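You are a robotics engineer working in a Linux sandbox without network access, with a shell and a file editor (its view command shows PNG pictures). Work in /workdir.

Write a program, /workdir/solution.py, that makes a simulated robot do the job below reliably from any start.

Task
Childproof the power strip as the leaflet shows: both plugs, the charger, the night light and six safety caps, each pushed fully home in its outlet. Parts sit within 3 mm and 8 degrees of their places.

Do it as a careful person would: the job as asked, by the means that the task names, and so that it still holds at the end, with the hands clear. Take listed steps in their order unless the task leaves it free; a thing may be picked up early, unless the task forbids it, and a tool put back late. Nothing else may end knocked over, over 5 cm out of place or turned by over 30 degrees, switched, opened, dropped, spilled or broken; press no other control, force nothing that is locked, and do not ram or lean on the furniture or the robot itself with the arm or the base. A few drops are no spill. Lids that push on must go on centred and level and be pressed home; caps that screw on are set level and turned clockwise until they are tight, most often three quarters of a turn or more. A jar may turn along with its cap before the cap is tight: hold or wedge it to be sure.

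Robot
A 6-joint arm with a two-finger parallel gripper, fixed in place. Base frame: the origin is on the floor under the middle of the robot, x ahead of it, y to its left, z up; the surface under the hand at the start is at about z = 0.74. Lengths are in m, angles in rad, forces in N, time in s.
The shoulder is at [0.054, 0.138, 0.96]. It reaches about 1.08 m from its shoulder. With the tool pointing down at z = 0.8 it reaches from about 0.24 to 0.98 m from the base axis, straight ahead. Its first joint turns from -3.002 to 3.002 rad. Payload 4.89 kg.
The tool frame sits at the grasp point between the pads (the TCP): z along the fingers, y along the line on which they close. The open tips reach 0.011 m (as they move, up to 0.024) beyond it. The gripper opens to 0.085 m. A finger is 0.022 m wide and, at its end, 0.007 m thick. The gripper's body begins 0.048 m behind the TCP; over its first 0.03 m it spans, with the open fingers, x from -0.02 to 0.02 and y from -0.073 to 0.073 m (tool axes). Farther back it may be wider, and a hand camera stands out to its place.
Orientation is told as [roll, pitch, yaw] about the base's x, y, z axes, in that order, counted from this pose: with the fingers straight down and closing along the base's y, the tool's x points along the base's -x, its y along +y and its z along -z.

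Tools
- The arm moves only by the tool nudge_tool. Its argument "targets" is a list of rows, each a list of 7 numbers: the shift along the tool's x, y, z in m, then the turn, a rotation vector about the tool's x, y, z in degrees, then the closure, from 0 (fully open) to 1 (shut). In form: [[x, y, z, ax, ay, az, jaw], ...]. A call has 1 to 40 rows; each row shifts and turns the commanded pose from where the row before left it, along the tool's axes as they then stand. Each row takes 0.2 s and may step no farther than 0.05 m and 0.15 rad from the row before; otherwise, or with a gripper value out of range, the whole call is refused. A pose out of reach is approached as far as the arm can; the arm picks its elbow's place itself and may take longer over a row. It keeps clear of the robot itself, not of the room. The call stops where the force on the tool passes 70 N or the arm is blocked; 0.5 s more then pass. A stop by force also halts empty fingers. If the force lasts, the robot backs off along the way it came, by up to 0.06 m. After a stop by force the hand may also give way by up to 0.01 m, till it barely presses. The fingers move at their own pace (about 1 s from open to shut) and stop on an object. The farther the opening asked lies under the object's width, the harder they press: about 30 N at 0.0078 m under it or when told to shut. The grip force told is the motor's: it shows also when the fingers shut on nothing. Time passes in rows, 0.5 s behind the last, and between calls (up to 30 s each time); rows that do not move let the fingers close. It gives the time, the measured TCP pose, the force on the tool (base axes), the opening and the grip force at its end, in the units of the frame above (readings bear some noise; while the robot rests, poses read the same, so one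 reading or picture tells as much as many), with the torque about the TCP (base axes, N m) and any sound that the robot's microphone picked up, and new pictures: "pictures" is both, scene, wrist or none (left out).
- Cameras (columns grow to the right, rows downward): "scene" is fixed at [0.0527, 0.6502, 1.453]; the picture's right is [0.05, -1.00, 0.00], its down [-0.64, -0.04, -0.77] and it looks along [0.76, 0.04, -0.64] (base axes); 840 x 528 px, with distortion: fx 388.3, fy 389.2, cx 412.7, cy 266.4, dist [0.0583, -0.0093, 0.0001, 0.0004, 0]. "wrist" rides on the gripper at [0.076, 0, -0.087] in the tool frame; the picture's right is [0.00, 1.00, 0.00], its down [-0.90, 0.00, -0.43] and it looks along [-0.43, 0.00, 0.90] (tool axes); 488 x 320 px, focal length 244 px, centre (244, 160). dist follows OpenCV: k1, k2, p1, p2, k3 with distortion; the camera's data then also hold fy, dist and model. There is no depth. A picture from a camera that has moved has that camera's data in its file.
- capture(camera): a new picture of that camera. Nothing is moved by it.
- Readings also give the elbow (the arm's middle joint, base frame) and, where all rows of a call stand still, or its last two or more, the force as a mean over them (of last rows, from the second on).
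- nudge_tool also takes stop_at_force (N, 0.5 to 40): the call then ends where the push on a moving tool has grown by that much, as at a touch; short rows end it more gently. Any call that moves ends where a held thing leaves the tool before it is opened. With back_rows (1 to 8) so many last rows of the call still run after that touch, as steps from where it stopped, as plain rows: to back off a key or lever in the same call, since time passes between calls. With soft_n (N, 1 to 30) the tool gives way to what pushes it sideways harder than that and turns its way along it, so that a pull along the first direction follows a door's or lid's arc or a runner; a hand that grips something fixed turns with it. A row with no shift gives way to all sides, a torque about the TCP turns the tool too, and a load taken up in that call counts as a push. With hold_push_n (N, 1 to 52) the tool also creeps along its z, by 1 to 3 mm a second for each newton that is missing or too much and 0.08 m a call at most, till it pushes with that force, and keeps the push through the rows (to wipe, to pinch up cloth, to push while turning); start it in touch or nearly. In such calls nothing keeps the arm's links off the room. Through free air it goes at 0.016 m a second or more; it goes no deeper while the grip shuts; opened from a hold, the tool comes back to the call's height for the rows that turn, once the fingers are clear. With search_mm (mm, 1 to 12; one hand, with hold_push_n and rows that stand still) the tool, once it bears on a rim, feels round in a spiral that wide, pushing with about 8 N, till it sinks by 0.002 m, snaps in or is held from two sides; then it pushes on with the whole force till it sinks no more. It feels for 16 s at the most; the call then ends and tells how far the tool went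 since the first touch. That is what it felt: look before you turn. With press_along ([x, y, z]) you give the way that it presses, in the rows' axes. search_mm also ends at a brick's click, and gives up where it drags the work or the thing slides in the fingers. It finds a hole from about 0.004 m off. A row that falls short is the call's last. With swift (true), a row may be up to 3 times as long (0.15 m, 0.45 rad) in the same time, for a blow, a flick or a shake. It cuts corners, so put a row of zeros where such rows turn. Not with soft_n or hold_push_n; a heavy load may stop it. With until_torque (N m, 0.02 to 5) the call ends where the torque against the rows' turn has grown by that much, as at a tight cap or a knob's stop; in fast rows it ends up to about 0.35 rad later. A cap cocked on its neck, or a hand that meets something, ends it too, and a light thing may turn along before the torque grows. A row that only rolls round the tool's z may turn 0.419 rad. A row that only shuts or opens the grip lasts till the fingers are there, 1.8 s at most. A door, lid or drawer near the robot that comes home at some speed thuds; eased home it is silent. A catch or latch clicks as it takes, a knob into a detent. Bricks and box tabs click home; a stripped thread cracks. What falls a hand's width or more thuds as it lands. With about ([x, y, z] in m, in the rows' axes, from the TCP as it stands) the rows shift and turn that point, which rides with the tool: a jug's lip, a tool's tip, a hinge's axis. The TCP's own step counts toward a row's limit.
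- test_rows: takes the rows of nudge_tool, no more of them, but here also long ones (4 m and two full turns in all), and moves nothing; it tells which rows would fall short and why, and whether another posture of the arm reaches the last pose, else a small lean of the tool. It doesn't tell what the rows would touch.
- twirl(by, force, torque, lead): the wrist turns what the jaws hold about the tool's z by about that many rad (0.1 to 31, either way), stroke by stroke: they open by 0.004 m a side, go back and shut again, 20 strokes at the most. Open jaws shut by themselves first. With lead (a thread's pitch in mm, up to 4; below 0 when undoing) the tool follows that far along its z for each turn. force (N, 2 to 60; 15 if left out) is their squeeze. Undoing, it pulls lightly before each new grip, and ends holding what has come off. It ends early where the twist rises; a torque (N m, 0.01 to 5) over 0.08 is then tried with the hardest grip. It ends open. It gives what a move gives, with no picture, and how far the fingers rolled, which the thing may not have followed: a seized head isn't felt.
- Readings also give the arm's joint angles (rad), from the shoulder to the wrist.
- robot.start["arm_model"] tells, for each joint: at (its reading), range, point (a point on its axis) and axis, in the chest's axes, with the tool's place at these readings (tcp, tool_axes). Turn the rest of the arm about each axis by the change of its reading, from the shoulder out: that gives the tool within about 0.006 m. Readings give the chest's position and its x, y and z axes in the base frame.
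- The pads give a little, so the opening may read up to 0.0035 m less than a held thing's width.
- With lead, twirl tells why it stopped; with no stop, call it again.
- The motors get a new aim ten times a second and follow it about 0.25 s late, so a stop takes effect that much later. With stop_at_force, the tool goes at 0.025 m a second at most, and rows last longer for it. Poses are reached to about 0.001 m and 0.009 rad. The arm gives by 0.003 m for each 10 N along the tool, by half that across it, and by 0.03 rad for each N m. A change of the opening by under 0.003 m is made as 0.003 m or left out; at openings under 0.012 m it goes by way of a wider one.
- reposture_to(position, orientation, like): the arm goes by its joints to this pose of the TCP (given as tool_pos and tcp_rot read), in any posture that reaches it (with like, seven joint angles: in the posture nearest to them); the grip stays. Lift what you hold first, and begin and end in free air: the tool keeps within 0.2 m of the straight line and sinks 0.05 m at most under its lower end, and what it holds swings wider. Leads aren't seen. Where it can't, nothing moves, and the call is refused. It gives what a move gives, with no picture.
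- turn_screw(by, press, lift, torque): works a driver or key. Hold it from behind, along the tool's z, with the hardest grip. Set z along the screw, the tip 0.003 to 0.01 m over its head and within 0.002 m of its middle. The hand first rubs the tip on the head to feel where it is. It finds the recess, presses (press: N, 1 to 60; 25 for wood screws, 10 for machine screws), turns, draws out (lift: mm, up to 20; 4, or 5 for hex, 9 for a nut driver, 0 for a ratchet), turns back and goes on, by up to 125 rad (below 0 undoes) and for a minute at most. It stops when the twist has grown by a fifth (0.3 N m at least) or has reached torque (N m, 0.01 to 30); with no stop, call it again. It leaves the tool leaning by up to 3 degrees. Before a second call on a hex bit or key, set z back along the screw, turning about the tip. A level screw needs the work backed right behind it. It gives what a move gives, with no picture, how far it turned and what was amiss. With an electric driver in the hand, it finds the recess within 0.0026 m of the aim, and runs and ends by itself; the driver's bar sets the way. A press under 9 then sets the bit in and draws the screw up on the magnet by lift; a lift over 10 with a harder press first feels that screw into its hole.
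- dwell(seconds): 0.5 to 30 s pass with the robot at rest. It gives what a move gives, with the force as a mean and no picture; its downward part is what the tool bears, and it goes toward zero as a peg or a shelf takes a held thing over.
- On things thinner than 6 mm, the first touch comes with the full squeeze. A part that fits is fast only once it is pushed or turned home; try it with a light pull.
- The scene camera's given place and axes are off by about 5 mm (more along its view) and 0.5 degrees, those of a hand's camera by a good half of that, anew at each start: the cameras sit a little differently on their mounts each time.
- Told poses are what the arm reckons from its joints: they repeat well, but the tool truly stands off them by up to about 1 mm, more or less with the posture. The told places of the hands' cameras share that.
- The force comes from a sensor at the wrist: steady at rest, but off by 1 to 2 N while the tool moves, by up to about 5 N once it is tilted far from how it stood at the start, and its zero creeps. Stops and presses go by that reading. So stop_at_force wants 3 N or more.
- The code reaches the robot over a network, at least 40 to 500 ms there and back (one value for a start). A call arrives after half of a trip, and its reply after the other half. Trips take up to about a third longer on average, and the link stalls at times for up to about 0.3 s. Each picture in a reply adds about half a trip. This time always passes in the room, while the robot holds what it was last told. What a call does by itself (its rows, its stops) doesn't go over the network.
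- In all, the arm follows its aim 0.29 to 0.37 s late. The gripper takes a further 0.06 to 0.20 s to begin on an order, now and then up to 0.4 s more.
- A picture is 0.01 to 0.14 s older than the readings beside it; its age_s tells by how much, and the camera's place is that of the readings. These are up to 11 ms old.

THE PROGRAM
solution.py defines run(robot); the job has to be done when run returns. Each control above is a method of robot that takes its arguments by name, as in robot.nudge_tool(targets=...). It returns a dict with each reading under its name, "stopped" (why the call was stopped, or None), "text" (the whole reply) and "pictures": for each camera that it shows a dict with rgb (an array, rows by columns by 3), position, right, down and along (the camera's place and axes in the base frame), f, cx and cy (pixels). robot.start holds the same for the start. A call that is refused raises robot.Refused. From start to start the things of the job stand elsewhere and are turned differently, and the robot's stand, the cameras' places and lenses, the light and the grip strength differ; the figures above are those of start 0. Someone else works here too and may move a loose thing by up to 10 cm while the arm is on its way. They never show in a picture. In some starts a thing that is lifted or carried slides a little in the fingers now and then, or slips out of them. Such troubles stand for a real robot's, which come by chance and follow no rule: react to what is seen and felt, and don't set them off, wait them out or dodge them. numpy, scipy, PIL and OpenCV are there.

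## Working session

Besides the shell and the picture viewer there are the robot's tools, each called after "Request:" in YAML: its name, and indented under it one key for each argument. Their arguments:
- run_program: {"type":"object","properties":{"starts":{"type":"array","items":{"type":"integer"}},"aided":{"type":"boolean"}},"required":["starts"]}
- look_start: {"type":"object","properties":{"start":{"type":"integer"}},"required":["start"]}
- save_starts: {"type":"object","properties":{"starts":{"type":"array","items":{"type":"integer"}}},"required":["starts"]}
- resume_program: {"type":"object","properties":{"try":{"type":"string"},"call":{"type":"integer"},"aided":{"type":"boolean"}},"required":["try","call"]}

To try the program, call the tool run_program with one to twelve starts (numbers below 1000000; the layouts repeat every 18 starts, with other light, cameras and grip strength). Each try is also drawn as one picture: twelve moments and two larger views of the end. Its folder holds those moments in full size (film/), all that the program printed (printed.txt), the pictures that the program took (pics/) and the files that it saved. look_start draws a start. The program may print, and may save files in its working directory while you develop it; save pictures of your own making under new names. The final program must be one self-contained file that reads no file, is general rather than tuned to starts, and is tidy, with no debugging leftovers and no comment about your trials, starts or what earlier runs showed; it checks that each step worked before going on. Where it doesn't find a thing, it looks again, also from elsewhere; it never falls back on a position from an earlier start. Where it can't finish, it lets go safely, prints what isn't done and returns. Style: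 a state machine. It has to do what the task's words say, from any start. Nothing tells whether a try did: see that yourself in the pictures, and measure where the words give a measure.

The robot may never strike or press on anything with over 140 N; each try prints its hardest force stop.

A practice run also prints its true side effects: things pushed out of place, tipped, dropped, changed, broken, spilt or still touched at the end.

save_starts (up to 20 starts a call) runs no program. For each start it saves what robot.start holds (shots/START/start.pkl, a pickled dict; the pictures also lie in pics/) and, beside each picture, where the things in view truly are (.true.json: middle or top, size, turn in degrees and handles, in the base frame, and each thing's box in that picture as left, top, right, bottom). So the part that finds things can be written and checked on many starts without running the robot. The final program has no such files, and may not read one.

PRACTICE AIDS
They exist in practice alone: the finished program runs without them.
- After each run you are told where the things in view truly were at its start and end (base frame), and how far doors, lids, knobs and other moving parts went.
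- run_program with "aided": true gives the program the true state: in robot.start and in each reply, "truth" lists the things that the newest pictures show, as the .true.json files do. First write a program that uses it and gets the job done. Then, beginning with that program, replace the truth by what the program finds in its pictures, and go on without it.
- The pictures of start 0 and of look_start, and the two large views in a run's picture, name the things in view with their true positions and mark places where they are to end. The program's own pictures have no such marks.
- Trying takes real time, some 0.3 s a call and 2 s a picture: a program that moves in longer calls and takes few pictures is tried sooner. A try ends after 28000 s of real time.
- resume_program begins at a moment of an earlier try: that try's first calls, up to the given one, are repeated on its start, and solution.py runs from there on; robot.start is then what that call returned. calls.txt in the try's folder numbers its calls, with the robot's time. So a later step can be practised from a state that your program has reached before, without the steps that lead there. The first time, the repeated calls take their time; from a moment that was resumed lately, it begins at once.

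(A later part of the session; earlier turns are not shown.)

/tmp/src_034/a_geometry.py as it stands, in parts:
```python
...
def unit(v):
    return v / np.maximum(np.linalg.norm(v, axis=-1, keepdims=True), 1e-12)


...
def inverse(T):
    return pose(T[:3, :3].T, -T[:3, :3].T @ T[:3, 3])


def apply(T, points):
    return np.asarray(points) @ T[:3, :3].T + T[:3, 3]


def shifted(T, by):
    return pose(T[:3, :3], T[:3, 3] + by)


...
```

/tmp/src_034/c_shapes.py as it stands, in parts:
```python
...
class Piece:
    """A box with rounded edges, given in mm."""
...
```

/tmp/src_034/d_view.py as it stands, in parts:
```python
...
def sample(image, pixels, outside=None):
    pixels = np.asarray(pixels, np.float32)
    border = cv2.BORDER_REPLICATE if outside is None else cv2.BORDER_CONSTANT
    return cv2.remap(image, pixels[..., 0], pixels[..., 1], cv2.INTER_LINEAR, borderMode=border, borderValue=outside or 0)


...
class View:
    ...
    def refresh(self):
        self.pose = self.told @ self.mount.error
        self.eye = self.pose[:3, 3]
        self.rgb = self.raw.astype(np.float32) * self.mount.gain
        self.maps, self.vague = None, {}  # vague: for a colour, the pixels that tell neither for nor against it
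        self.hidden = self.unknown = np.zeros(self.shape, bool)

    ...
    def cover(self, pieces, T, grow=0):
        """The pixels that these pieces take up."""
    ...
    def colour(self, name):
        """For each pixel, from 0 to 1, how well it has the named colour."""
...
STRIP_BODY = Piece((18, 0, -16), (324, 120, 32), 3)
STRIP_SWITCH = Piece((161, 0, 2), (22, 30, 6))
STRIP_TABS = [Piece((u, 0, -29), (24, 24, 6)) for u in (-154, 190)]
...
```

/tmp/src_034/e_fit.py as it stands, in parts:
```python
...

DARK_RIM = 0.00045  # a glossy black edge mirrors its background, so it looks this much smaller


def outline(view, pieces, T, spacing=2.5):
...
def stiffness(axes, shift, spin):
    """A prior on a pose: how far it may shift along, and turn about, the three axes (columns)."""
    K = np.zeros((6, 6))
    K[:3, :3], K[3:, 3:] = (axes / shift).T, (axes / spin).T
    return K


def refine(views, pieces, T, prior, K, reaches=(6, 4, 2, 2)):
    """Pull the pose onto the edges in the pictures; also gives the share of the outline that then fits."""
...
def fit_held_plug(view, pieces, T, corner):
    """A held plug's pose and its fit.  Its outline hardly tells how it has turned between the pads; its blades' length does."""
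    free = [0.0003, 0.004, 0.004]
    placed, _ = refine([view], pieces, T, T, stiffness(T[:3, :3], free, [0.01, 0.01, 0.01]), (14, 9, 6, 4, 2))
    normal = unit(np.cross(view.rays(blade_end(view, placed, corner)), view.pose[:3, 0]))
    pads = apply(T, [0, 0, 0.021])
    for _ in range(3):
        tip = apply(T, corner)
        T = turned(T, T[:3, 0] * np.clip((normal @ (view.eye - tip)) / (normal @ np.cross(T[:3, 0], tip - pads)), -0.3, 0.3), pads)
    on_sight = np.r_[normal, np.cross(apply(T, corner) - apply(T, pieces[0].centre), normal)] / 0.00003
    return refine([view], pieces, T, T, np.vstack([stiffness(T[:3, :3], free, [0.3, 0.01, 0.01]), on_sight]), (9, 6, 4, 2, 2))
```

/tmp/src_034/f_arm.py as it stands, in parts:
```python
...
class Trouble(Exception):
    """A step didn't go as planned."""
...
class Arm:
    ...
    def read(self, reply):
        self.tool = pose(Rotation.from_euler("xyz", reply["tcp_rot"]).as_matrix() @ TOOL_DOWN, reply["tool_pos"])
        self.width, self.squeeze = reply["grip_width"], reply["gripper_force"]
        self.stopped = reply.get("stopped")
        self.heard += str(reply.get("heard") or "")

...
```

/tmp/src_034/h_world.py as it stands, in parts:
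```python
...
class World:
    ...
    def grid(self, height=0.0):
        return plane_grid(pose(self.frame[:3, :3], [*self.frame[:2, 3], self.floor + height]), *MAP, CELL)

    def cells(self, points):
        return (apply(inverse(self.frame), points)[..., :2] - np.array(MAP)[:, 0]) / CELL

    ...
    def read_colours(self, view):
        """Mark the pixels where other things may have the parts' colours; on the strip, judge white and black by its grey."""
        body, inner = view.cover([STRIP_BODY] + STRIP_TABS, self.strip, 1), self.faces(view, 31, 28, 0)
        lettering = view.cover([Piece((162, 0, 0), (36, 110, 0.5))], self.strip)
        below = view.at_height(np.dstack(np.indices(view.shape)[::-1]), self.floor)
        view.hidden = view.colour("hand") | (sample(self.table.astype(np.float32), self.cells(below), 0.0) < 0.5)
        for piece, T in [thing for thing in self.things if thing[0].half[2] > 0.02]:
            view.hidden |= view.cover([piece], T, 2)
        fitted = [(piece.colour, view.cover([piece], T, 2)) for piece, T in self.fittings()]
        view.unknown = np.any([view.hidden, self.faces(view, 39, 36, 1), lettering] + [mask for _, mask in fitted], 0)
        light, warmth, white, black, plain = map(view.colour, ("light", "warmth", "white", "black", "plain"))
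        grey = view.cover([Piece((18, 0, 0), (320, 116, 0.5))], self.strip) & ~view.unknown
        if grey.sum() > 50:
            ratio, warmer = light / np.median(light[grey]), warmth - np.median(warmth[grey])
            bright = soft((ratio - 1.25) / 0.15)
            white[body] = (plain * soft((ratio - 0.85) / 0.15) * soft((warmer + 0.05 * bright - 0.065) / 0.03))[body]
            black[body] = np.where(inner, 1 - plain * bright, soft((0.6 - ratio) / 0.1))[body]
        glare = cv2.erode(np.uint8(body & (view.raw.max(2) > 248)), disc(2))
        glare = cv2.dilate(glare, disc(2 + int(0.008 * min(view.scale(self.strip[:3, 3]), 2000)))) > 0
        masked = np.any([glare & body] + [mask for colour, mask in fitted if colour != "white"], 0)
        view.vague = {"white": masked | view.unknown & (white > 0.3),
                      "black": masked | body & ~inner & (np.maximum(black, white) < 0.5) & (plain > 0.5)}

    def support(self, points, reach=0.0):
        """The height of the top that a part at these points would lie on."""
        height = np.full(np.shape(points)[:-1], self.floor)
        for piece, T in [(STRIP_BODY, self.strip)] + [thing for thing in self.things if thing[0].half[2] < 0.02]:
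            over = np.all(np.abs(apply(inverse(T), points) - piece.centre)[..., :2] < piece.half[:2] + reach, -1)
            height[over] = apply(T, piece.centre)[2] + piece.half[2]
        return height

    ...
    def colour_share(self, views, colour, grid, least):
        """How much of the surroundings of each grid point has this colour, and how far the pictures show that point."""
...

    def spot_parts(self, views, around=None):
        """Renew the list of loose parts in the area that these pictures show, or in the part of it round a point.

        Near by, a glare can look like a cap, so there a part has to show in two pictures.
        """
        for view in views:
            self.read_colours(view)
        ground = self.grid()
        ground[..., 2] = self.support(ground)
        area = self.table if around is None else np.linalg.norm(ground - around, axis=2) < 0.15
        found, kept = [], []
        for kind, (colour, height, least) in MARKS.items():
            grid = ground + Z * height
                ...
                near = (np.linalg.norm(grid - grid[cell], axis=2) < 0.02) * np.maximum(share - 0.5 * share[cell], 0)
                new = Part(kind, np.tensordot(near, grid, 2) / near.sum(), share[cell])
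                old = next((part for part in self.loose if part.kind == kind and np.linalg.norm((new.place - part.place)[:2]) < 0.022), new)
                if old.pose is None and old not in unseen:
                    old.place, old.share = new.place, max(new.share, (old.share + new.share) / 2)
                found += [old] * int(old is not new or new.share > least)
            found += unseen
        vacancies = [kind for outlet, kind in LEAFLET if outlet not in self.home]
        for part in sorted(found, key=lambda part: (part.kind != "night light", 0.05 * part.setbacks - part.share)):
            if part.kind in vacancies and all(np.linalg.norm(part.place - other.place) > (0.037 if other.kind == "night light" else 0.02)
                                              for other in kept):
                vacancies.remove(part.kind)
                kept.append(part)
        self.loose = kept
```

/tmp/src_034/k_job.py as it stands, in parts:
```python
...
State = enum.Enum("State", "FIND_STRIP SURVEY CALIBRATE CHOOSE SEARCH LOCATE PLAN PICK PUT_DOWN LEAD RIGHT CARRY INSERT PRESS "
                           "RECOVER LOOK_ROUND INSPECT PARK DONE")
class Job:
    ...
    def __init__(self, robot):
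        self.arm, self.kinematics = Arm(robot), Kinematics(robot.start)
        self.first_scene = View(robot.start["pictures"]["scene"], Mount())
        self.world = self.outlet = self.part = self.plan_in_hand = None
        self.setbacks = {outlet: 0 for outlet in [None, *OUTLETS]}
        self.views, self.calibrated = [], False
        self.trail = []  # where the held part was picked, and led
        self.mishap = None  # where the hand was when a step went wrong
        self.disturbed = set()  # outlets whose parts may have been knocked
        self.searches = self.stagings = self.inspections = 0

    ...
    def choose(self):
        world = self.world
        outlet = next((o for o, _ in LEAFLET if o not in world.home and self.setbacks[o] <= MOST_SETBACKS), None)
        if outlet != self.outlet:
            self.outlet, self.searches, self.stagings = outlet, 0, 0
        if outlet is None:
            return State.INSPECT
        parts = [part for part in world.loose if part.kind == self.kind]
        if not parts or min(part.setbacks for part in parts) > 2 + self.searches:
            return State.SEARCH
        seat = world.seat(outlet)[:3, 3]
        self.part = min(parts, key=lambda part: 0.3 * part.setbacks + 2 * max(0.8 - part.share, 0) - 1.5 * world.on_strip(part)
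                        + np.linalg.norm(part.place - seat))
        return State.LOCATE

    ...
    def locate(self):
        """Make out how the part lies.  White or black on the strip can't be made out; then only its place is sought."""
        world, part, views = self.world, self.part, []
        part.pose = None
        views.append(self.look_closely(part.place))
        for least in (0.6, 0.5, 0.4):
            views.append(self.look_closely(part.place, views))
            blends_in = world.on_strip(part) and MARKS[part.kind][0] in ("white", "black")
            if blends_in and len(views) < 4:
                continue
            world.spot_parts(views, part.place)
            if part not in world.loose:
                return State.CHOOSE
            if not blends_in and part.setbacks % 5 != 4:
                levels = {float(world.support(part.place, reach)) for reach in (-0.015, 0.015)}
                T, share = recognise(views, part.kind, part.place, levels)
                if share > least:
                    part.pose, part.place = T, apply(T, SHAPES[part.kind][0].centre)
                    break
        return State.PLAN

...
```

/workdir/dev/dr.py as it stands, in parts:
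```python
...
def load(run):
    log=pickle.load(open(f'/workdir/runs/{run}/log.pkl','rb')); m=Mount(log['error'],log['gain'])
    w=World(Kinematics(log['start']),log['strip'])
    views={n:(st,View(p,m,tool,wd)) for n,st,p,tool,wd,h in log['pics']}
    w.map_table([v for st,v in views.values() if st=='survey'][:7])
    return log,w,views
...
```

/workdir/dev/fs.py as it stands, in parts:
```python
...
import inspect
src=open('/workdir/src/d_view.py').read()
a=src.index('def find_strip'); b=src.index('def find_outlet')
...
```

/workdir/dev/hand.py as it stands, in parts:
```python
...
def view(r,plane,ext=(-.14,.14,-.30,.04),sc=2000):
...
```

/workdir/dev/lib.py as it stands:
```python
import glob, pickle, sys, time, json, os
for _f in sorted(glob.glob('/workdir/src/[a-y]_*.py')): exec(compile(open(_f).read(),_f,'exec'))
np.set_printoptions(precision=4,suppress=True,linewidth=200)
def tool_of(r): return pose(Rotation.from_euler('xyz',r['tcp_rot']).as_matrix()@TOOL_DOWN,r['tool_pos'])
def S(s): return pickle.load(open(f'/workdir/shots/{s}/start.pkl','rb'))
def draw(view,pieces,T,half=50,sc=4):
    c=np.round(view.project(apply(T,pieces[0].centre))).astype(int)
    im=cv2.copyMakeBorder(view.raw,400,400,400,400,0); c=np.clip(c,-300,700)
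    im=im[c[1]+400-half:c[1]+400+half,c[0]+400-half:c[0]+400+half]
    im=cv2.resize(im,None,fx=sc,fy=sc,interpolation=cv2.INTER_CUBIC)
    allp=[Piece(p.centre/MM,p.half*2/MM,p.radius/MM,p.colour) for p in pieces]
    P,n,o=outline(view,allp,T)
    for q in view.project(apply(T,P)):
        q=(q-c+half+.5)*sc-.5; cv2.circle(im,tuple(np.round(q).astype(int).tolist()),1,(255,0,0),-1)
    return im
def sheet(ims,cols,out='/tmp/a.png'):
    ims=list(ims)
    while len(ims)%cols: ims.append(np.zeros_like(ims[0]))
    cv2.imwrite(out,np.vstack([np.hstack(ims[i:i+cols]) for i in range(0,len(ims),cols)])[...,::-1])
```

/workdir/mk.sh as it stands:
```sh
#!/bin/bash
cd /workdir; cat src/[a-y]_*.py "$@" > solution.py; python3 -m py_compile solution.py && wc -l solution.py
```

View /tmp/a.png

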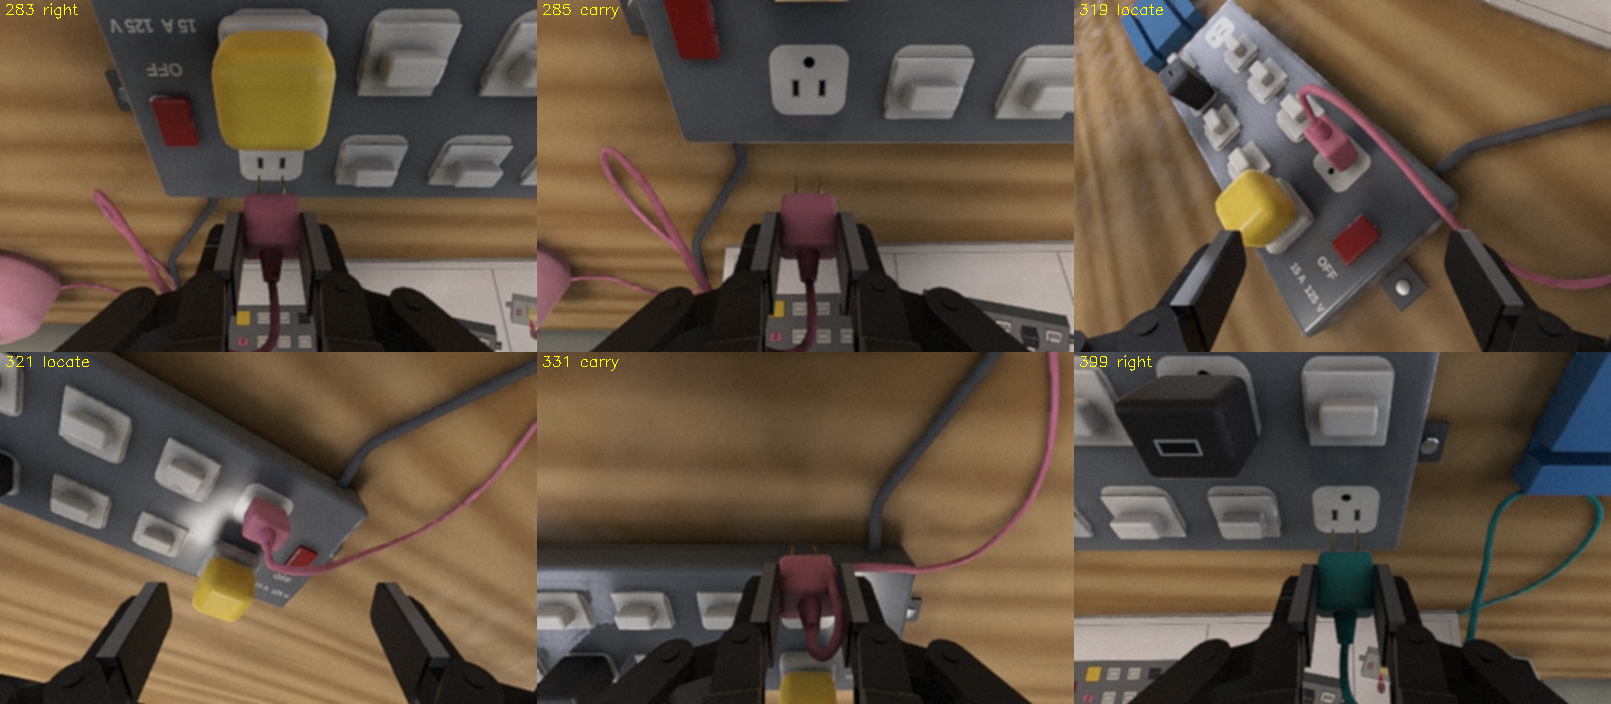

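```bash
cd /workdir && python3 - <<'EOF'
def sub(p,a,b):
    s=open(p).read(); assert s.count(a)==1,(p,a,s.count(a)); open(p,'w').write(s.replace(a,b))
E='/workdir/src/e_fit.py'; H='/workdir/src/h_world.py'; K='/workdir/src/k_job.py'
sub(E,'''DARK_RIM = 0.00045  # a glossy black edge mirrors its background, so it looks this much smaller
''','''DARK_RIM = 0.00045  # a glossy black edge mirrors its background, so it looks this much smaller
SHADED = 0.0016  # a plug in the fingers' shade looks small, and so this much farther off
''')
sub(E,'''    return refine([view], pieces, T, T, np.vstack([stiffness(T[:3, :3], free, [0.3, 0.01, 0.01]), on_sight]), (9, 6, 4, 2, 2))
''','''    T, share = refine([view], pieces, T, T, np.vstack([stiffness(T[:3, :3], free, [0.3, 0.01, 0.01]), on_sight]), (9, 6, 4, 2, 2))
    return shifted(T, SHADED * unit(view.eye - T[:3, 3])), share
''')
sub(H,'''        masked = np.any([glare & body] + [mask for colour, mask in fitted if colour != "white"], 0)
        view.vague = {"white": masked | view.unknown & (white > 0.3),
                      "black": masked | body & ~inner & (np.maximum(black, white) < 0.5) & (plain > 0.5)}
''','''        masked = np.any([glare & body] + [mask for colour, mask in fitted if colour != "white"], 0)
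        flanks = body & ~view.cover([STRIP_TOP], self.strip)
        view.vague = {"white": masked | view.unknown & (white > 0.3),
                      "black": masked | flanks | body & ~inner & (np.maximum(black, white) < 0.5) & (plain > 0.5)}
''')
sub(H,"view.cover([Piece((18, 0, 0), (320, 116, 0.5))], self.strip) & ~view.unknown","view.cover([STRIP_TOP], self.strip) & ~view.unknown")
sub('/workdir/src/d_view.py','''STRIP_SWITCH =''','''STRIP_TOP = Piece((18, 0, 0), (320, 116, 0.5))
STRIP_SWITCH =''')
sub(H,'''    def spot_parts(self, views, around=None):
        """Renew the list of loose parts in the area that these pictures show, or in the part of it round a point.

        Near by, a glare can look like a cap, so there a part has to show in two pictures.
''','''    def spot_parts(self, views, around=None, trusted=None):
        """Renew the list of loose parts in the area that these pictures show, or in the part of it round a point.

        Near by, a glare can look like a cap, so there a part has to show in two pictures.  Where more show than
        there are outlets left for, the plainest are kept, and the trusted one before the others.
''')
sub(H,'''(part.kind != "night light", 0.05 * part.setbacks - part.share)):''','''(part.kind != "night light", part is not trusted, 0.05 * part.setbacks - part.share)):''')
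sub(K,'''            world.spot_parts(views, part.place)
            if part not in world.loose:
                return State.CHOOSE
''','''            world.spot_parts(views, part.place, part if len(views) == 2 or self.misses > 3 else None)
            if part not in world.loose:
                self.misses += 1
                if self.misses > 6:
                    raise Trouble(f"what looked like the {part.kind} doesn't from near by")
                return State.CHOOSE
''')
sub(K,"self.searches = self.stagings = self.inspections = 0","self.searches = self.misses = self.stagings = self.inspections = 0")
sub(K,"self.outlet, self.searches, self.stagings = outlet, 0, 0","self.outlet, self.searches, self.misses, self.stagings = outlet, 0, 0, 0")
EOF
cat dev/ev3.py
```

```text
exec(open('/workdir/dev/ev.py').read().split("if __name__")[0])
if os.path.exists('/tmp/ds.pkl') and '-n' in sys.argv: os.remove('/tmp/ds.pkl')
D=dataset()
def go(verbose):
 res={}
 for d in D:
    if len(d['views'])<3: continue
    w=d['w']; w.home=dict(d['home']); w.loose=[]
    for v in d['views']: v.refresh()
    w.spot_parts(d['views'][:4],d['place'])
    for kind,c,tilt,q in d['truth']:
        if np.linalg.norm((c-d['place'])[:2])>.08: continue
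        m=[p for p in w.loose if p.kind==kind and np.linalg.norm((p.place-c)[:2])<.025]
        res.setdefault((kind,q[2]>0),[]).append((round(float(m[0].share),2),round(np.linalg.norm((m[0].place-c)[:2])*1000)) if m else d['name'])
    for p in w.loose:
        if all(np.linalg.norm((p.place-t[1])[:2])>.025 for t in d['truth']):
            res.setdefault(('false',p.kind),[]).append((round(float(p.share),2),d['name'],(apply(inverse(w.strip),p.place)[:2]*1000).round().astype(int).tolist()))
 if verbose:
    for k,v in res.items(): print(k,len(v),v)
 h=res['cap',True]; g=np.array([x for x in h if not isinstance(x,str)]); f=sorted(x[0] for x in res.get(('false','cap'),[]))
 print('missed',len(h)-len(g),'score',np.percentile(g[:,0],[10,25,50]),'err',np.percentile(g[:,1],[50,90,100]),'false',len(f),f[-8:],'charger',[x if isinstance(x,str) else x[0] for x in res['charger',True]],res.get(('false','charger'),[])[:4])
if '-v' in sys.argv: go(True)
else:
  for RATIO,WARM,GLARE,BR in [(.8,.05,.012,0),(.8,.035,.012,0),(.8,.07,.012,.04),(.8,.06,.012,.06),(.9,.05,.012,.03),(.7,.05,.012,.03),(.8,.05,.006,.03)]:
    print(RATIO,WARM,GLARE,BR,end=' '); go(False)
```

```bash
cd /workdir && cat > dev/t120.py <<'EOF'
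exec(open('/workdir/dev/dr.py').read())
log,w,views=load('034_start120')
for ns in ((239,241),(243,245),(247,249)):
    w.home=dict(log['extra'][ns[0]]['home']); w.loose=[]
    vs=[views[n][1] for n in ns]
    for v in vs: v.refresh()
    place=log['extra'][ns[0]]['place']
    w.spot_parts(vs,place)
    print(ns,[(p.kind,p.place.round(3),round(float(p.share),2)) for p in w.loose])
    g=w.grid(); g[...,2]=w.support(g); sh,kn=w.colour_share(vs,'black',g+Z*.016,2)
    print('  tab',sample(sh,w.cells([[[.802,.35,.757]]])), 'max elsewhere',(sh*(np.linalg.norm(g[...,:2]-[.85,.284],axis=2)>.04)*(np.linalg.norm(g-place,axis=2)<.15)).max())
ims=[]
for n in (239,241,243,245):
    v=views[n][1]; ims.append(np.uint8(np.dstack([v.colour('black')*255,v.vague['black']*120,v.colour('light')])))
sheet(ims,2)
EOF
python3 dev/t120.py; python3 dev/ev3.py -v | tail -1 | cut -c1-600
```

```text
(239, 241) [('pink plug', array([0.908, 0.332, 0.752]), 0.8)]
  tab [[0.0127]] max elsewhere 0.71234095
(243, 245) [('pink plug', array([0.908, 0.336, 0.752]), 0.89), ('charger', array([0.846, 0.279, 0.757]), 0.78)]
  tab [[0.0147]] max elsewhere 0.6024339
(247, 249) [('pink plug', array([0.907, 0.332, 0.752]), 0.79), ('charger', array([0.849, 0.281, 0.757]), 0.75)]
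  tab [[0.0031]] max elsewhere 0.73502326
missed 12 score [0.59 0.73 0.78] err [ 4.  9. 22.] false 0 [] charger [0.84, 0.92, 0.9, 0.95, 0.88, 0.94, 0.88, 0.91, 0.97] []
```

View /tmp/a.png

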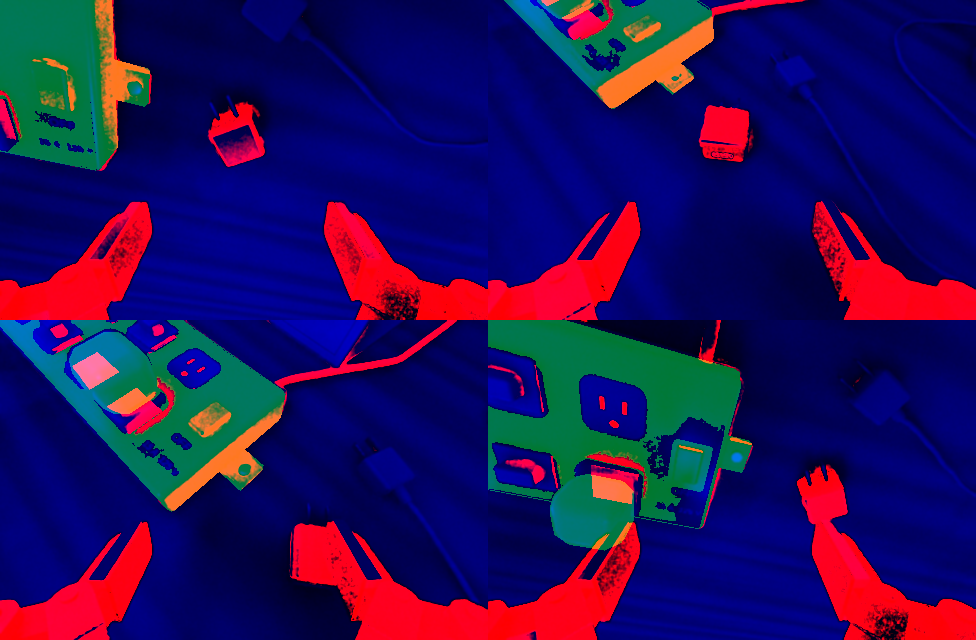

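```bash
cd /workdir && cat >> dev/t120.py <<'EOF'
m=(sh*(np.linalg.norm(g[...,:2]-[.85,.284],axis=2)>.04)*(np.linalg.norm(g-place,axis=2)<.15)); c=np.unravel_index(m.argmax(),m.shape); print(apply(inverse(w.strip),g[c]),kn[c])
EOF
python3 dev/t120.py | tail -1
```

```text
[ 0.148 -0.032  0.   ] 1.0
```

```bash
cd /workdir; ./mk.sh dev/dbg.py
```

```text
2011 solution.py
```

Request:
run_program:
  starts: [180,181,182,183,184,185,186,187,188,189,190,191]
  aided: true

```text
start 180: the program ran to its end; ended at 683 s after 356 calls; force stops 0; side effects: none; picture: runs/035_start180/film.png
truly, at the start (base frame, m): safety cap middle [0.411, 0.441, 0.755], turned -123.0 degrees; safety cap middle [0.638, 0.365, 0.755], turned -164.0 degrees; safety cap middle [0.6, 0.611, 0.755], turned 137.0 degrees; safety cap middle [0.593, 0.701, 0.755], turned -38.0 degrees; safety cap middle [0.774, 0.624, 0.755], turned -131.0 degrees; safety cap middle [0.544, 0.441, 0.755], turned 164.0 degrees; phone charger middle [0.784, 0.255, 0.754], turned -19.0 degrees; night light middle [0.832, 0.178, 0.758], turned -33.0 degrees; baby monitor plug middle [0.651, 0.736, 0.749], turned -138.0 degrees; sound machine plug middle [0.976, 0.351, 0.749], turned 51.0 degrees
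truly, at the end (base frame, m): safety cap middle [0.756, 0.419, 0.771], turned 135.0 degrees; safety cap middle [0.757, 0.5, 0.771], turned 136.0 degrees; safety cap middle [0.797, 0.46, 0.771], turned 135.0 degrees; safety cap middle [0.716, 0.459, 0.771], turned -45.0 degrees; safety cap middle [0.718, 0.54, 0.771], turned -45.0 degrees; safety cap middle [0.637, 0.538, 0.771], turned 135.0 degrees; phone charger middle [0.677, 0.499, 0.781], turned 135.0 degrees; night light middle [0.795, 0.38, 0.787], turned 135.0 degrees; baby monitor plug middle [0.678, 0.579, 0.784], turned 135.0 degrees; sound machine plug middle [0.836, 0.42, 0.784], turned 135.0 degrees; cap holder middle [0.484, 0.668, 0.75], turned -58.0 degrees
#356 All ten outlets are filled as the leaflet shows.
SETBACKS 0 stagings 2 snaps 10

start 181: the program ran to its end; ended at 1059 s after 462 calls; force stops 0; side effects: none; picture: runs/035_start181/film.png
truly, at the start (base frame, m): safety cap middle [0.47, 0.684, 0.755], turned -107.0 degrees; safety cap middle [0.248, 0.495, 0.755], turned -134.0 degrees; safety cap middle [0.551, 0.364, 0.755], turned 124.0 degrees; safety cap middle [0.485, 0.774, 0.755], turned 47.0 degrees; safety cap middle [0.443, 0.325, 0.755], turned 27.0 degrees; safety cap middle [0.722, 0.548, 0.755], turned 49.0 degrees; phone charger middle [0.822, 0.202, 0.754], turned -14.0 degrees; night light middle [0.859, 0.296, 0.758], turned -52.0 degrees; baby monitor plug middle [0.519, 0.644, 0.749], turned -129.0 degrees; sound machine plug middle [0.947, 0.236, 0.749], turned 63.0 degrees
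truly, at the end (base frame, m): safety cap middle [0.531, 0.503, 0.771], turned -45.0 degrees; safety cap middle [0.61, 0.424, 0.771], turned 135.0 degrees; safety cap middle [0.651, 0.465, 0.771], turned 135.0 degrees; safety cap middle [0.65, 0.384, 0.771], turned -45.0 degrees; safety cap middle [0.691, 0.425, 0.771], turned -45.0 degrees; safety cap middle [0.612, 0.504, 0.771], turned 135.0 degrees; phone charger middle [0.571, 0.463, 0.781], turned 135.0 degrees; night light middle [0.689, 0.344, 0.787], turned 135.0 degrees; baby monitor plug middle [0.572, 0.544, 0.784], turned 135.0 degrees; sound machine plug middle [0.731, 0.385, 0.784], turned 135.0 degrees; cap holder middle [0.41, 0.548, 0.75], turned -27.0 degrees; baby monitor cord middle [0.55, 0.63, 0.774]
#353 press: the teal plug stands 12.8 mm proud
#403 press: the teal plug stands 4.9 mm proud
#462 All ten outlets are filled as the leaflet shows.
SETBACKS 2 stagings 2 snaps 10

start 182: the program ran to its end; ended at 717 s after 364 calls; force stops 0; side effects: none; picture: runs/035_start182/film.png
truly, at the start (base frame, m): safety cap middle [0.367, 0.619, 0.755], turned -104.0 degrees; safety cap middle [0.578, 0.569, 0.751], turned 50.0 degrees; safety cap middle [0.562, 0.441, 0.755], turned -67.0 degrees; safety cap middle [0.626, 0.801, 0.755], turned 116.0 degrees; safety cap middle [0.502, 0.467, 0.755], turned 118.0 degrees; safety cap middle [0.697, 0.314, 0.755], turned 23.0 degrees; phone charger middle [0.809, 0.258, 0.754], turned -60.0 degrees; night light middle [0.859, 0.143, 0.758], turned -89.0 degrees; baby monitor plug middle [0.692, 0.659, 0.749], turned -114.0 degrees; sound machine plug middle [1.02, 0.282, 0.749], turned 54.0 degrees; cap holder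 middle [0.52, 0.661, 0.75], turned -45.0 degrees
truly, at the end (base frame, m): safety cap middle [0.716, 0.459, 0.771], turned -45.0 degrees; safety cap middle [0.756, 0.419, 0.771], turned 135.0 degrees; safety cap middle [0.718, 0.54, 0.771], turned -46.0 degrees; safety cap middle [0.637, 0.538, 0.771], turned 135.0 degrees; safety cap middle [0.797, 0.46, 0.771], turned 135.0 degrees; safety cap middle [0.757, 0.5, 0.771], turned -45.0 degrees; phone charger middle [0.677, 0.499, 0.781], turned 135.0 degrees; night light middle [0.795, 0.38, 0.787], turned 135.0 degrees; baby monitor plug middle [0.678, 0.579, 0.784], turned 135.0 degrees; sound machine plug middle [0.836, 0.42, 0.784], turned 135.0 degrees; cap holder middle [0.52, 0.661, 0.75], turned -45.0 degrees
#36 pick: the fingers met something on the way to the cap
#53 pick: the cap isn't where it was
#364 All ten outlets are filled as the leaflet shows.
SETBACKS 2 stagings 1 snaps 10

start 183: the program ran to its end; ended at 679 s after 345 calls; force stops 0; side effects: none; picture: runs/035_start183/film.png
truly, at the start (base frame, m): safety cap middle [0.483, 0.42, 0.755], turned 107.0 degrees; safety cap middle [0.895, 0.493, 0.755], turned 149.0 degrees; safety cap middle [0.804, 0.582, 0.755], turned -49.0 degrees; safety cap middle [0.451, 0.63, 0.755], turned 29.0 degrees; safety cap middle [0.684, 0.413, 0.755], turned -138.0 degrees; safety cap middle [0.669, 0.621, 0.755], turned 138.0 degrees; phone charger middle [0.928, 0.207, 0.754], turned -45.0 degrees; night light middle [0.858, 0.129, 0.758], turned -82.0 degrees; baby monitor plug middle [0.726, 0.655, 0.749], turned -98.0 degrees; sound machine plug middle [1.058, 0.32, 0.749], turned 39.0 degrees; cap holder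 middle [0.59, 0.59, 0.75], turned -45.0 degrees
truly, at the end (base frame, m): safety cap middle [0.787, 0.388, 0.771], turned 135.0 degrees; safety cap middle [0.788, 0.469, 0.771], turned 135.0 degrees; safety cap middle [0.868, 0.39, 0.771], turned -45.0 degrees; safety cap middle [0.827, 0.349, 0.771], turned -45.0 degrees; safety cap middle [0.828, 0.429, 0.771], turned -45.0 degrees; safety cap middle [0.708, 0.467, 0.771], turned 135.0 degrees; phone charger middle [0.748, 0.428, 0.781], turned 135.0 degrees; night light middle [0.866, 0.309, 0.787], turned 135.0 degrees; baby monitor plug middle [0.749, 0.509, 0.784], turned 135.0 degrees; sound machine plug middle [0.907, 0.35, 0.784], turned 135.0 degrees; cap holder middle [0.59, 0.59, 0.75], turned -45.0 degrees
#345 All ten outlets are filled as the leaflet shows.
SETBACKS 0 stagings 1 snaps 10

start 184: the program ran to its end; ended at 788 s after 360 calls; force stops 0; side effects: none; picture: runs/035_start184/film.png
truly, at the start (base frame, m): safety cap middle [0.713, 0.569, 0.755], turned 91.0 degrees; safety cap middle [0.705, 0.345, 0.755], turned -48.0 degrees; safety cap middle [0.891, 0.486, 0.755], turned 174.0 degrees; safety cap middle [0.833, 0.541, 0.755], turned 43.0 degrees; safety cap middle [0.506, 0.411, 0.755], turned 22.0 degrees; safety cap middle [0.637, 0.419, 0.755], turned -155.0 degrees; phone charger middle [0.883, 0.187, 0.754], turned -16.0 degrees; night light middle [1.066, 0.094, 0.758], turned -37.0 degrees; baby monitor plug middle [0.755, 0.658, 0.749], turned -124.0 degrees; sound machine plug middle [1.074, 0.218, 0.749], turned 48.0 degrees
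truly, at the end (base frame, m): safety cap middle [0.787, 0.388, 0.771], turned 135.0 degrees; safety cap middle [0.868, 0.39, 0.771], turned -45.0 degrees; safety cap middle [0.828, 0.429, 0.771], turned 135.0 degrees; safety cap middle [0.788, 0.469, 0.771], turned -45.0 degrees; safety cap middle [0.827, 0.349, 0.771], turned -45.0 degrees; safety cap middle [0.708, 0.467, 0.771], turned 135.0 degrees; phone charger middle [0.748, 0.428, 0.781], turned 136.0 degrees; night light middle [0.866, 0.309, 0.787], turned 135.0 degrees; baby monitor plug middle [0.749, 0.508, 0.784], turned 135.0 degrees; sound machine plug middle [0.907, 0.35, 0.784], turned 135.0 degrees
#360 All ten outlets are filled as the leaflet shows.
SETBACKS 0 stagings 2 snaps 10

start 185: the program ran to its end; ended at 691 s after 343 calls; force stops 0; side effects: none; picture: runs/035_start185/film.png
truly, at the start (base frame, m): safety cap middle [0.345, 0.697, 0.751], turned 16.0 degrees; safety cap middle [0.587, 0.329, 0.755], turned 111.0 degrees; safety cap middle [0.325, 0.427, 0.755], turned -122.0 degrees; safety cap middle [0.487, 0.824, 0.755], turned 24.0 degrees; safety cap middle [0.53, 0.384, 0.755], turned 77.0 degrees; safety cap middle [0.456, 0.424, 0.755], turned 138.0 degrees; phone charger middle [0.645, 0.241, 0.754], turned -9.0 degrees; night light middle [0.684, 0.167, 0.758], turned -37.0 degrees; baby monitor plug middle [0.488, 0.733, 0.749], turned -142.0 degrees; sound machine plug middle [0.874, 0.259, 0.749], turned 47.0 degrees; cap holder middle [0.432, 0.628, 0.75], turned -54.0 degrees
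truly, at the end (base frame, m): safety cap middle [0.531, 0.503, 0.771], turned -45.0 degrees; safety cap middle [0.65, 0.384, 0.771], turned 135.0 degrees; safety cap middle [0.691, 0.425, 0.771], turned 135.0 degrees; safety cap middle [0.61, 0.424, 0.771], turned -45.0 degrees; safety cap middle [0.612, 0.504, 0.771], turned 135.0 degrees; safety cap middle [0.651, 0.465, 0.771], turned 135.0 degrees; phone charger middle [0.571, 0.463, 0.781], turned 135.0 degrees; night light middle [0.69, 0.345, 0.787], turned -45.0 degrees; baby monitor plug middle [0.572, 0.544, 0.784], turned 135.0 degrees; sound machine plug middle [0.731, 0.386, 0.784], turned 135.0 degrees; cap holder middle [0.432, 0.628, 0.75], turned -54.0 degrees
#343 All ten outlets are filled as the leaflet shows.
SETBACKS 0 stagings 0 snaps 10

start 186: the program ran to its end; ended at 820 s after 443 calls; force stops 0; side effects: none; picture: runs/035_start186/film.png
truly, at the start (base frame, m): safety cap middle [0.388, 0.576, 0.755], turned 117.0 degrees; safety cap middle [0.707, 0.631, 0.755], turned 60.0 degrees; safety cap middle [0.452, 0.435, 0.755], turned -142.0 degrees; safety cap middle [0.596, 0.377, 0.755], turned 73.0 degrees; safety cap middle [0.763, 0.577, 0.755], turned 78.0 degrees; safety cap middle [0.346, 0.743, 0.755], turned -40.0 degrees; phone charger middle [0.839, 0.306, 0.754], turned -40.0 degrees; night light middle [0.759, 0.182, 0.758], turned -26.0 degrees; baby monitor plug middle [0.552, 0.753, 0.749], turned -141.0 degrees; sound machine plug middle [0.89, 0.369, 0.749], turned 38.0 degrees
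truly, at the end (base frame, m): safety cap middle [0.646, 0.459, 0.771], turned 134.0 degrees; safety cap middle [0.647, 0.54, 0.771], turned 135.0 degrees; safety cap middle [0.566, 0.538, 0.771], turned 135.0 degrees; safety cap middle [0.726, 0.46, 0.771], turned 135.0 degrees; safety cap middle [0.687, 0.5, 0.771], turned 135.0 degrees; safety cap middle [0.685, 0.419, 0.771], turned -45.0 degrees; phone charger middle [0.606, 0.499, 0.781], turned 135.0 degrees; night light middle [0.725, 0.38, 0.787], turned 135.0 degrees; baby monitor plug middle [0.607, 0.579, 0.784], turned 135.0 degrees; sound machine plug middle [0.766, 0.421, 0.784], turned 135.0 degrees; cap holder middle [0.459, 0.651, 0.75], turned -43.0 degrees
#71 carry: a move fell short: stopped in row 7: the held thing left the tool; the commanded pose is now the measured one
#301 insert: the charger's blades don't find the slots
#443 All ten outlets are filled as the leaflet shows.
SETBACKS 2 stagings 2 snaps 10

start 187: the program ran to its end; ended at 782 s after 392 calls; force stops 0; side effects: none; picture: runs/035_start187/film.png
truly, at the start (base frame, m): safety cap middle [0.431, 0.414, 0.755], turned -135.0 degrees; safety cap middle [0.55, 0.358, 0.755], turned -40.0 degrees; safety cap middle [0.596, 0.281, 0.755], turned 38.0 degrees; safety cap middle [0.39, 0.341, 0.755], turned 17.0 degrees; safety cap middle [0.557, 0.798, 0.754], turned 90.0 degrees; safety cap middle [0.348, 0.406, 0.755], turned -141.0 degrees; phone charger middle [0.904, 0.116, 0.754], turned -5.0 degrees; night light middle [0.854, -0.017, 0.758], turned -31.0 degrees; baby monitor plug middle [0.596, 0.63, 0.749], turned -153.0 degrees; sound machine plug middle [1.007, 0.145, 0.749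], turned 57.0 degrees
truly, at the end (base frame, m): safety cap middle [0.797, 0.319, 0.771], turned 135.0 degrees; safety cap middle [0.757, 0.359, 0.771], turned -45.0 degrees; safety cap middle [0.718, 0.398, 0.771], turned -44.0 degrees; safety cap middle [0.637, 0.397, 0.771], turned -45.0 degrees; safety cap middle [0.756, 0.278, 0.771], turned -45.0 degrees; safety cap middle [0.716, 0.317, 0.771], turned 135.0 degrees; phone charger middle [0.677, 0.357, 0.781], turned -45.0 degrees; night light middle [0.796, 0.238, 0.787], turned 136.0 degrees; baby monitor plug middle [0.678, 0.437, 0.784], turned 135.0 degrees; sound machine plug middle [0.837, 0.279, 0.784], turned 135.0 degrees; cap holder middle [0.521, 0.524, 0.75], turned -29.0 degrees
#37 pick: the cap isn't where it was
#392 All ten outlets are filled as the leaflet shows.
SETBACKS 1 stagings 3 snaps 10

start 188: the program ran to its end; ended at 673 s after 364 calls; force stops 0; side effects: none; picture: runs/035_start188/film.png
truly, at the start (base frame, m): safety cap middle [0.601, 0.6, 0.753], turned 106.0 degrees; safety cap middle [0.345, 0.661, 0.755], turned -153.0 degrees; safety cap middle [0.573, 0.371, 0.755], turned 141.0 degrees; safety cap middle [0.448, 0.533, 0.755], turned 23.0 degrees; safety cap middle [0.415, 0.432, 0.755], turned -141.0 degrees; safety cap middle [0.664, 0.381, 0.755], turned -88.0 degrees; phone charger middle [0.749, 0.24, 0.754], turned -40.0 degrees; night light middle [1.019, 0.261, 0.758], turned -69.0 degrees; baby monitor plug middle [0.582, 0.725, 0.749], turned -142.0 degrees; sound machine plug middle [0.962, 0.345, 0.749], turned 49.0 degrees
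truly, at the end (base frame, m): safety cap middle [0.717, 0.54, 0.771], turned 135.0 degrees; safety cap middle [0.756, 0.42, 0.771], turned 135.0 degrees; safety cap middle [0.797, 0.461, 0.771], turned 135.0 degrees; safety cap middle [0.637, 0.538, 0.771], turned -45.0 degrees; safety cap middle [0.716, 0.459, 0.771], turned 135.0 degrees; safety cap middle [0.757, 0.5, 0.771], turned -45.0 degrees; phone charger middle [0.677, 0.499, 0.781], turned 135.0 degrees; night light middle [0.795, 0.38, 0.787], turned 135.0 degrees; baby monitor plug middle [0.678, 0.579, 0.784], turned 135.0 degrees; sound machine plug middle [0.836, 0.421, 0.784], turned 135.0 degrees; cap holder middle [0.519, 0.661, 0.75], turned -45.0 degrees
#364 All ten outlets are filled as the leaflet shows.
SETBACKS 0 stagings 2 snaps 10

start 189: the program ran to its end; ended at 803 s after 433 calls; force stops 0; side effects: none; picture: runs/035_start189/film.png
truly, at the start (base frame, m): safety cap middle [0.54, 0.754, 0.755], turned -170.0 degrees; safety cap middle [0.652, 0.395, 0.755], turned -131.0 degrees; safety cap middle [0.694, 0.359, 0.755], turned 2.0 degrees; safety cap middle [0.606, 0.68, 0.755], turned -53.0 degrees; safety cap middle [0.617, 0.471, 0.755], turned 118.0 degrees; safety cap middle [0.816, 0.572, 0.755], turned 142.0 degrees; phone charger middle [0.85, 0.228, 0.754], turned -24.0 degrees; night light middle [1.053, 0.226, 0.758], turned -75.0 degrees; baby monitor plug middle [0.617, 0.767, 0.749], turned -154.0 degrees; sound machine plug middle [1.005, 0.325, 0.749], turned 62.0 degrees; cap holder middle [0.493, 0.586, 0.75], turned -14.0 degrees
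truly, at the end (base frame, m): safety cap middle [0.716, 0.459, 0.771], turned 135.0 degrees; safety cap middle [0.757, 0.5, 0.771], turned -45.0 degrees; safety cap middle [0.797, 0.46, 0.771], turned -45.0 degrees; safety cap middle [0.637, 0.538, 0.771], turned -45.0 degrees; safety cap middle [0.756, 0.419, 0.771], turned 136.0 degrees; safety cap middle [0.718, 0.54, 0.771], turned 135.0 degrees; phone charger middle [0.677, 0.499, 0.781], turned 135.0 degrees; night light middle [0.796, 0.38, 0.787], turned 135.0 degrees; baby monitor plug middle [0.678, 0.579, 0.784], turned 135.0 degrees; sound machine plug middle [0.837, 0.421, 0.784], turned 135.0 degrees; cap holder middle [0.493, 0.586, 0.75], turned -14.0 degrees
#160 carry: a move fell short: stopped in row 17: the held thing left the tool; the commanded pose is now the measured one
#433 All ten outlets are filled as the leaflet shows.
SETBACKS 1 stagings 4 snaps 10

start 190: the program ran to its end; ended at 746 s after 354 calls; force stops 0; side effects: none; picture: runs/035_start190/film.png
truly, at the start (base frame, m): safety cap middle [0.675, 0.206, 0.755], turned 105.0 degrees; safety cap middle [0.508, 0.466, 0.755], turned -118.0 degrees; safety cap middle [0.779, 0.456, 0.755], turned -29.0 degrees; safety cap middle [0.582, 0.268, 0.755], turned -5.0 degrees; safety cap middle [0.646, 0.573, 0.755], turned 47.0 degrees; safety cap middle [0.388, 0.501, 0.755], turned 162.0 degrees; phone charger middle [0.871, 0.191, 0.754], turned -41.0 degrees; night light middle [0.9, 0.061, 0.758], turned -87.0 degrees; baby monitor plug middle [0.621, 0.644, 0.749], turned -126.0 degrees; sound machine plug middle [0.974, 0.226, 0.749], turned 60.0 degrees; cap holder middle [0.453, 0.584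, 0.75], turned -52.0 degrees
truly, at the end (base frame, m): safety cap middle [0.72, 0.314, 0.771], turned 135.0 degrees; safety cap middle [0.602, 0.432, 0.771], turned -44.0 degrees; safety cap middle [0.682, 0.434, 0.771], turned -45.0 degrees; safety cap middle [0.722, 0.394, 0.771], turned -45.0 degrees; safety cap middle [0.761, 0.355, 0.771], turned -44.0 degrees; safety cap middle [0.681, 0.353, 0.771], turned 135.0 degrees; phone charger middle [0.641, 0.393, 0.781], turned -45.0 degrees; night light middle [0.76, 0.274, 0.787], turned 135.0 degrees; baby monitor plug middle [0.643, 0.474, 0.784], turned 135.0 degrees; sound machine plug middle [0.801, 0.315, 0.784], turned 135.0 degrees
#354 All ten outlets are filled as the leaflet shows.
SETBACKS 0 stagings 1 snaps 10

start 191: the program ran to its end; ended at 789 s after 414 calls; force stops 0; side effects: none; picture: runs/035_start191/film.png
truly, at the start (base frame, m): safety cap middle [0.514, 0.402, 0.755], turned -144.0 degrees; safety cap middle [0.61, 0.619, 0.755], turned -21.0 degrees; safety cap middle [0.232, 0.549, 0.755], turned 106.0 degrees; safety cap middle [0.282, 0.478, 0.755], turned 97.0 degrees; safety cap middle [0.737, 0.545, 0.755], turned 18.0 degrees; safety cap middle [0.635, 0.267, 0.755], turned -17.0 degrees; phone charger middle [0.703, 0.126, 0.754], turned -8.0 degrees; night light middle [0.968, 0.147, 0.758], turned -81.0 degrees; baby monitor plug middle [0.534, 0.682, 0.749], turned -152.0 degrees; sound machine plug middle [0.895, 0.277, 0.749], turned 23.0 degrees
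truly, at the end (base frame, m): safety cap middle [0.726, 0.39, 0.771], turned 136.0 degrees; safety cap middle [0.566, 0.468, 0.771], turned -45.0 degrees; safety cap middle [0.685, 0.349, 0.771], turned 135.0 degrees; safety cap middle [0.645, 0.388, 0.771], turned 135.0 degrees; safety cap middle [0.647, 0.469, 0.771], turned -45.0 degrees; safety cap middle [0.686, 0.429, 0.771], turned -45.0 degrees; phone charger middle [0.606, 0.428, 0.781], turned 136.0 degrees; night light middle [0.725, 0.309, 0.787], turned 135.0 degrees; baby monitor plug middle [0.607, 0.509, 0.784], turned 135.0 degrees; sound machine plug middle [0.766, 0.351, 0.784], turned 135.0 degrees; cap holder middle [0.436, 0.601, 0.75], turned -45.0 degrees
#343 press: the teal plug stands 5.0 mm proud
#414 All ten outlets are filled as the leaflet shows.
SETBACKS 1 stagings 0 snaps 10
```

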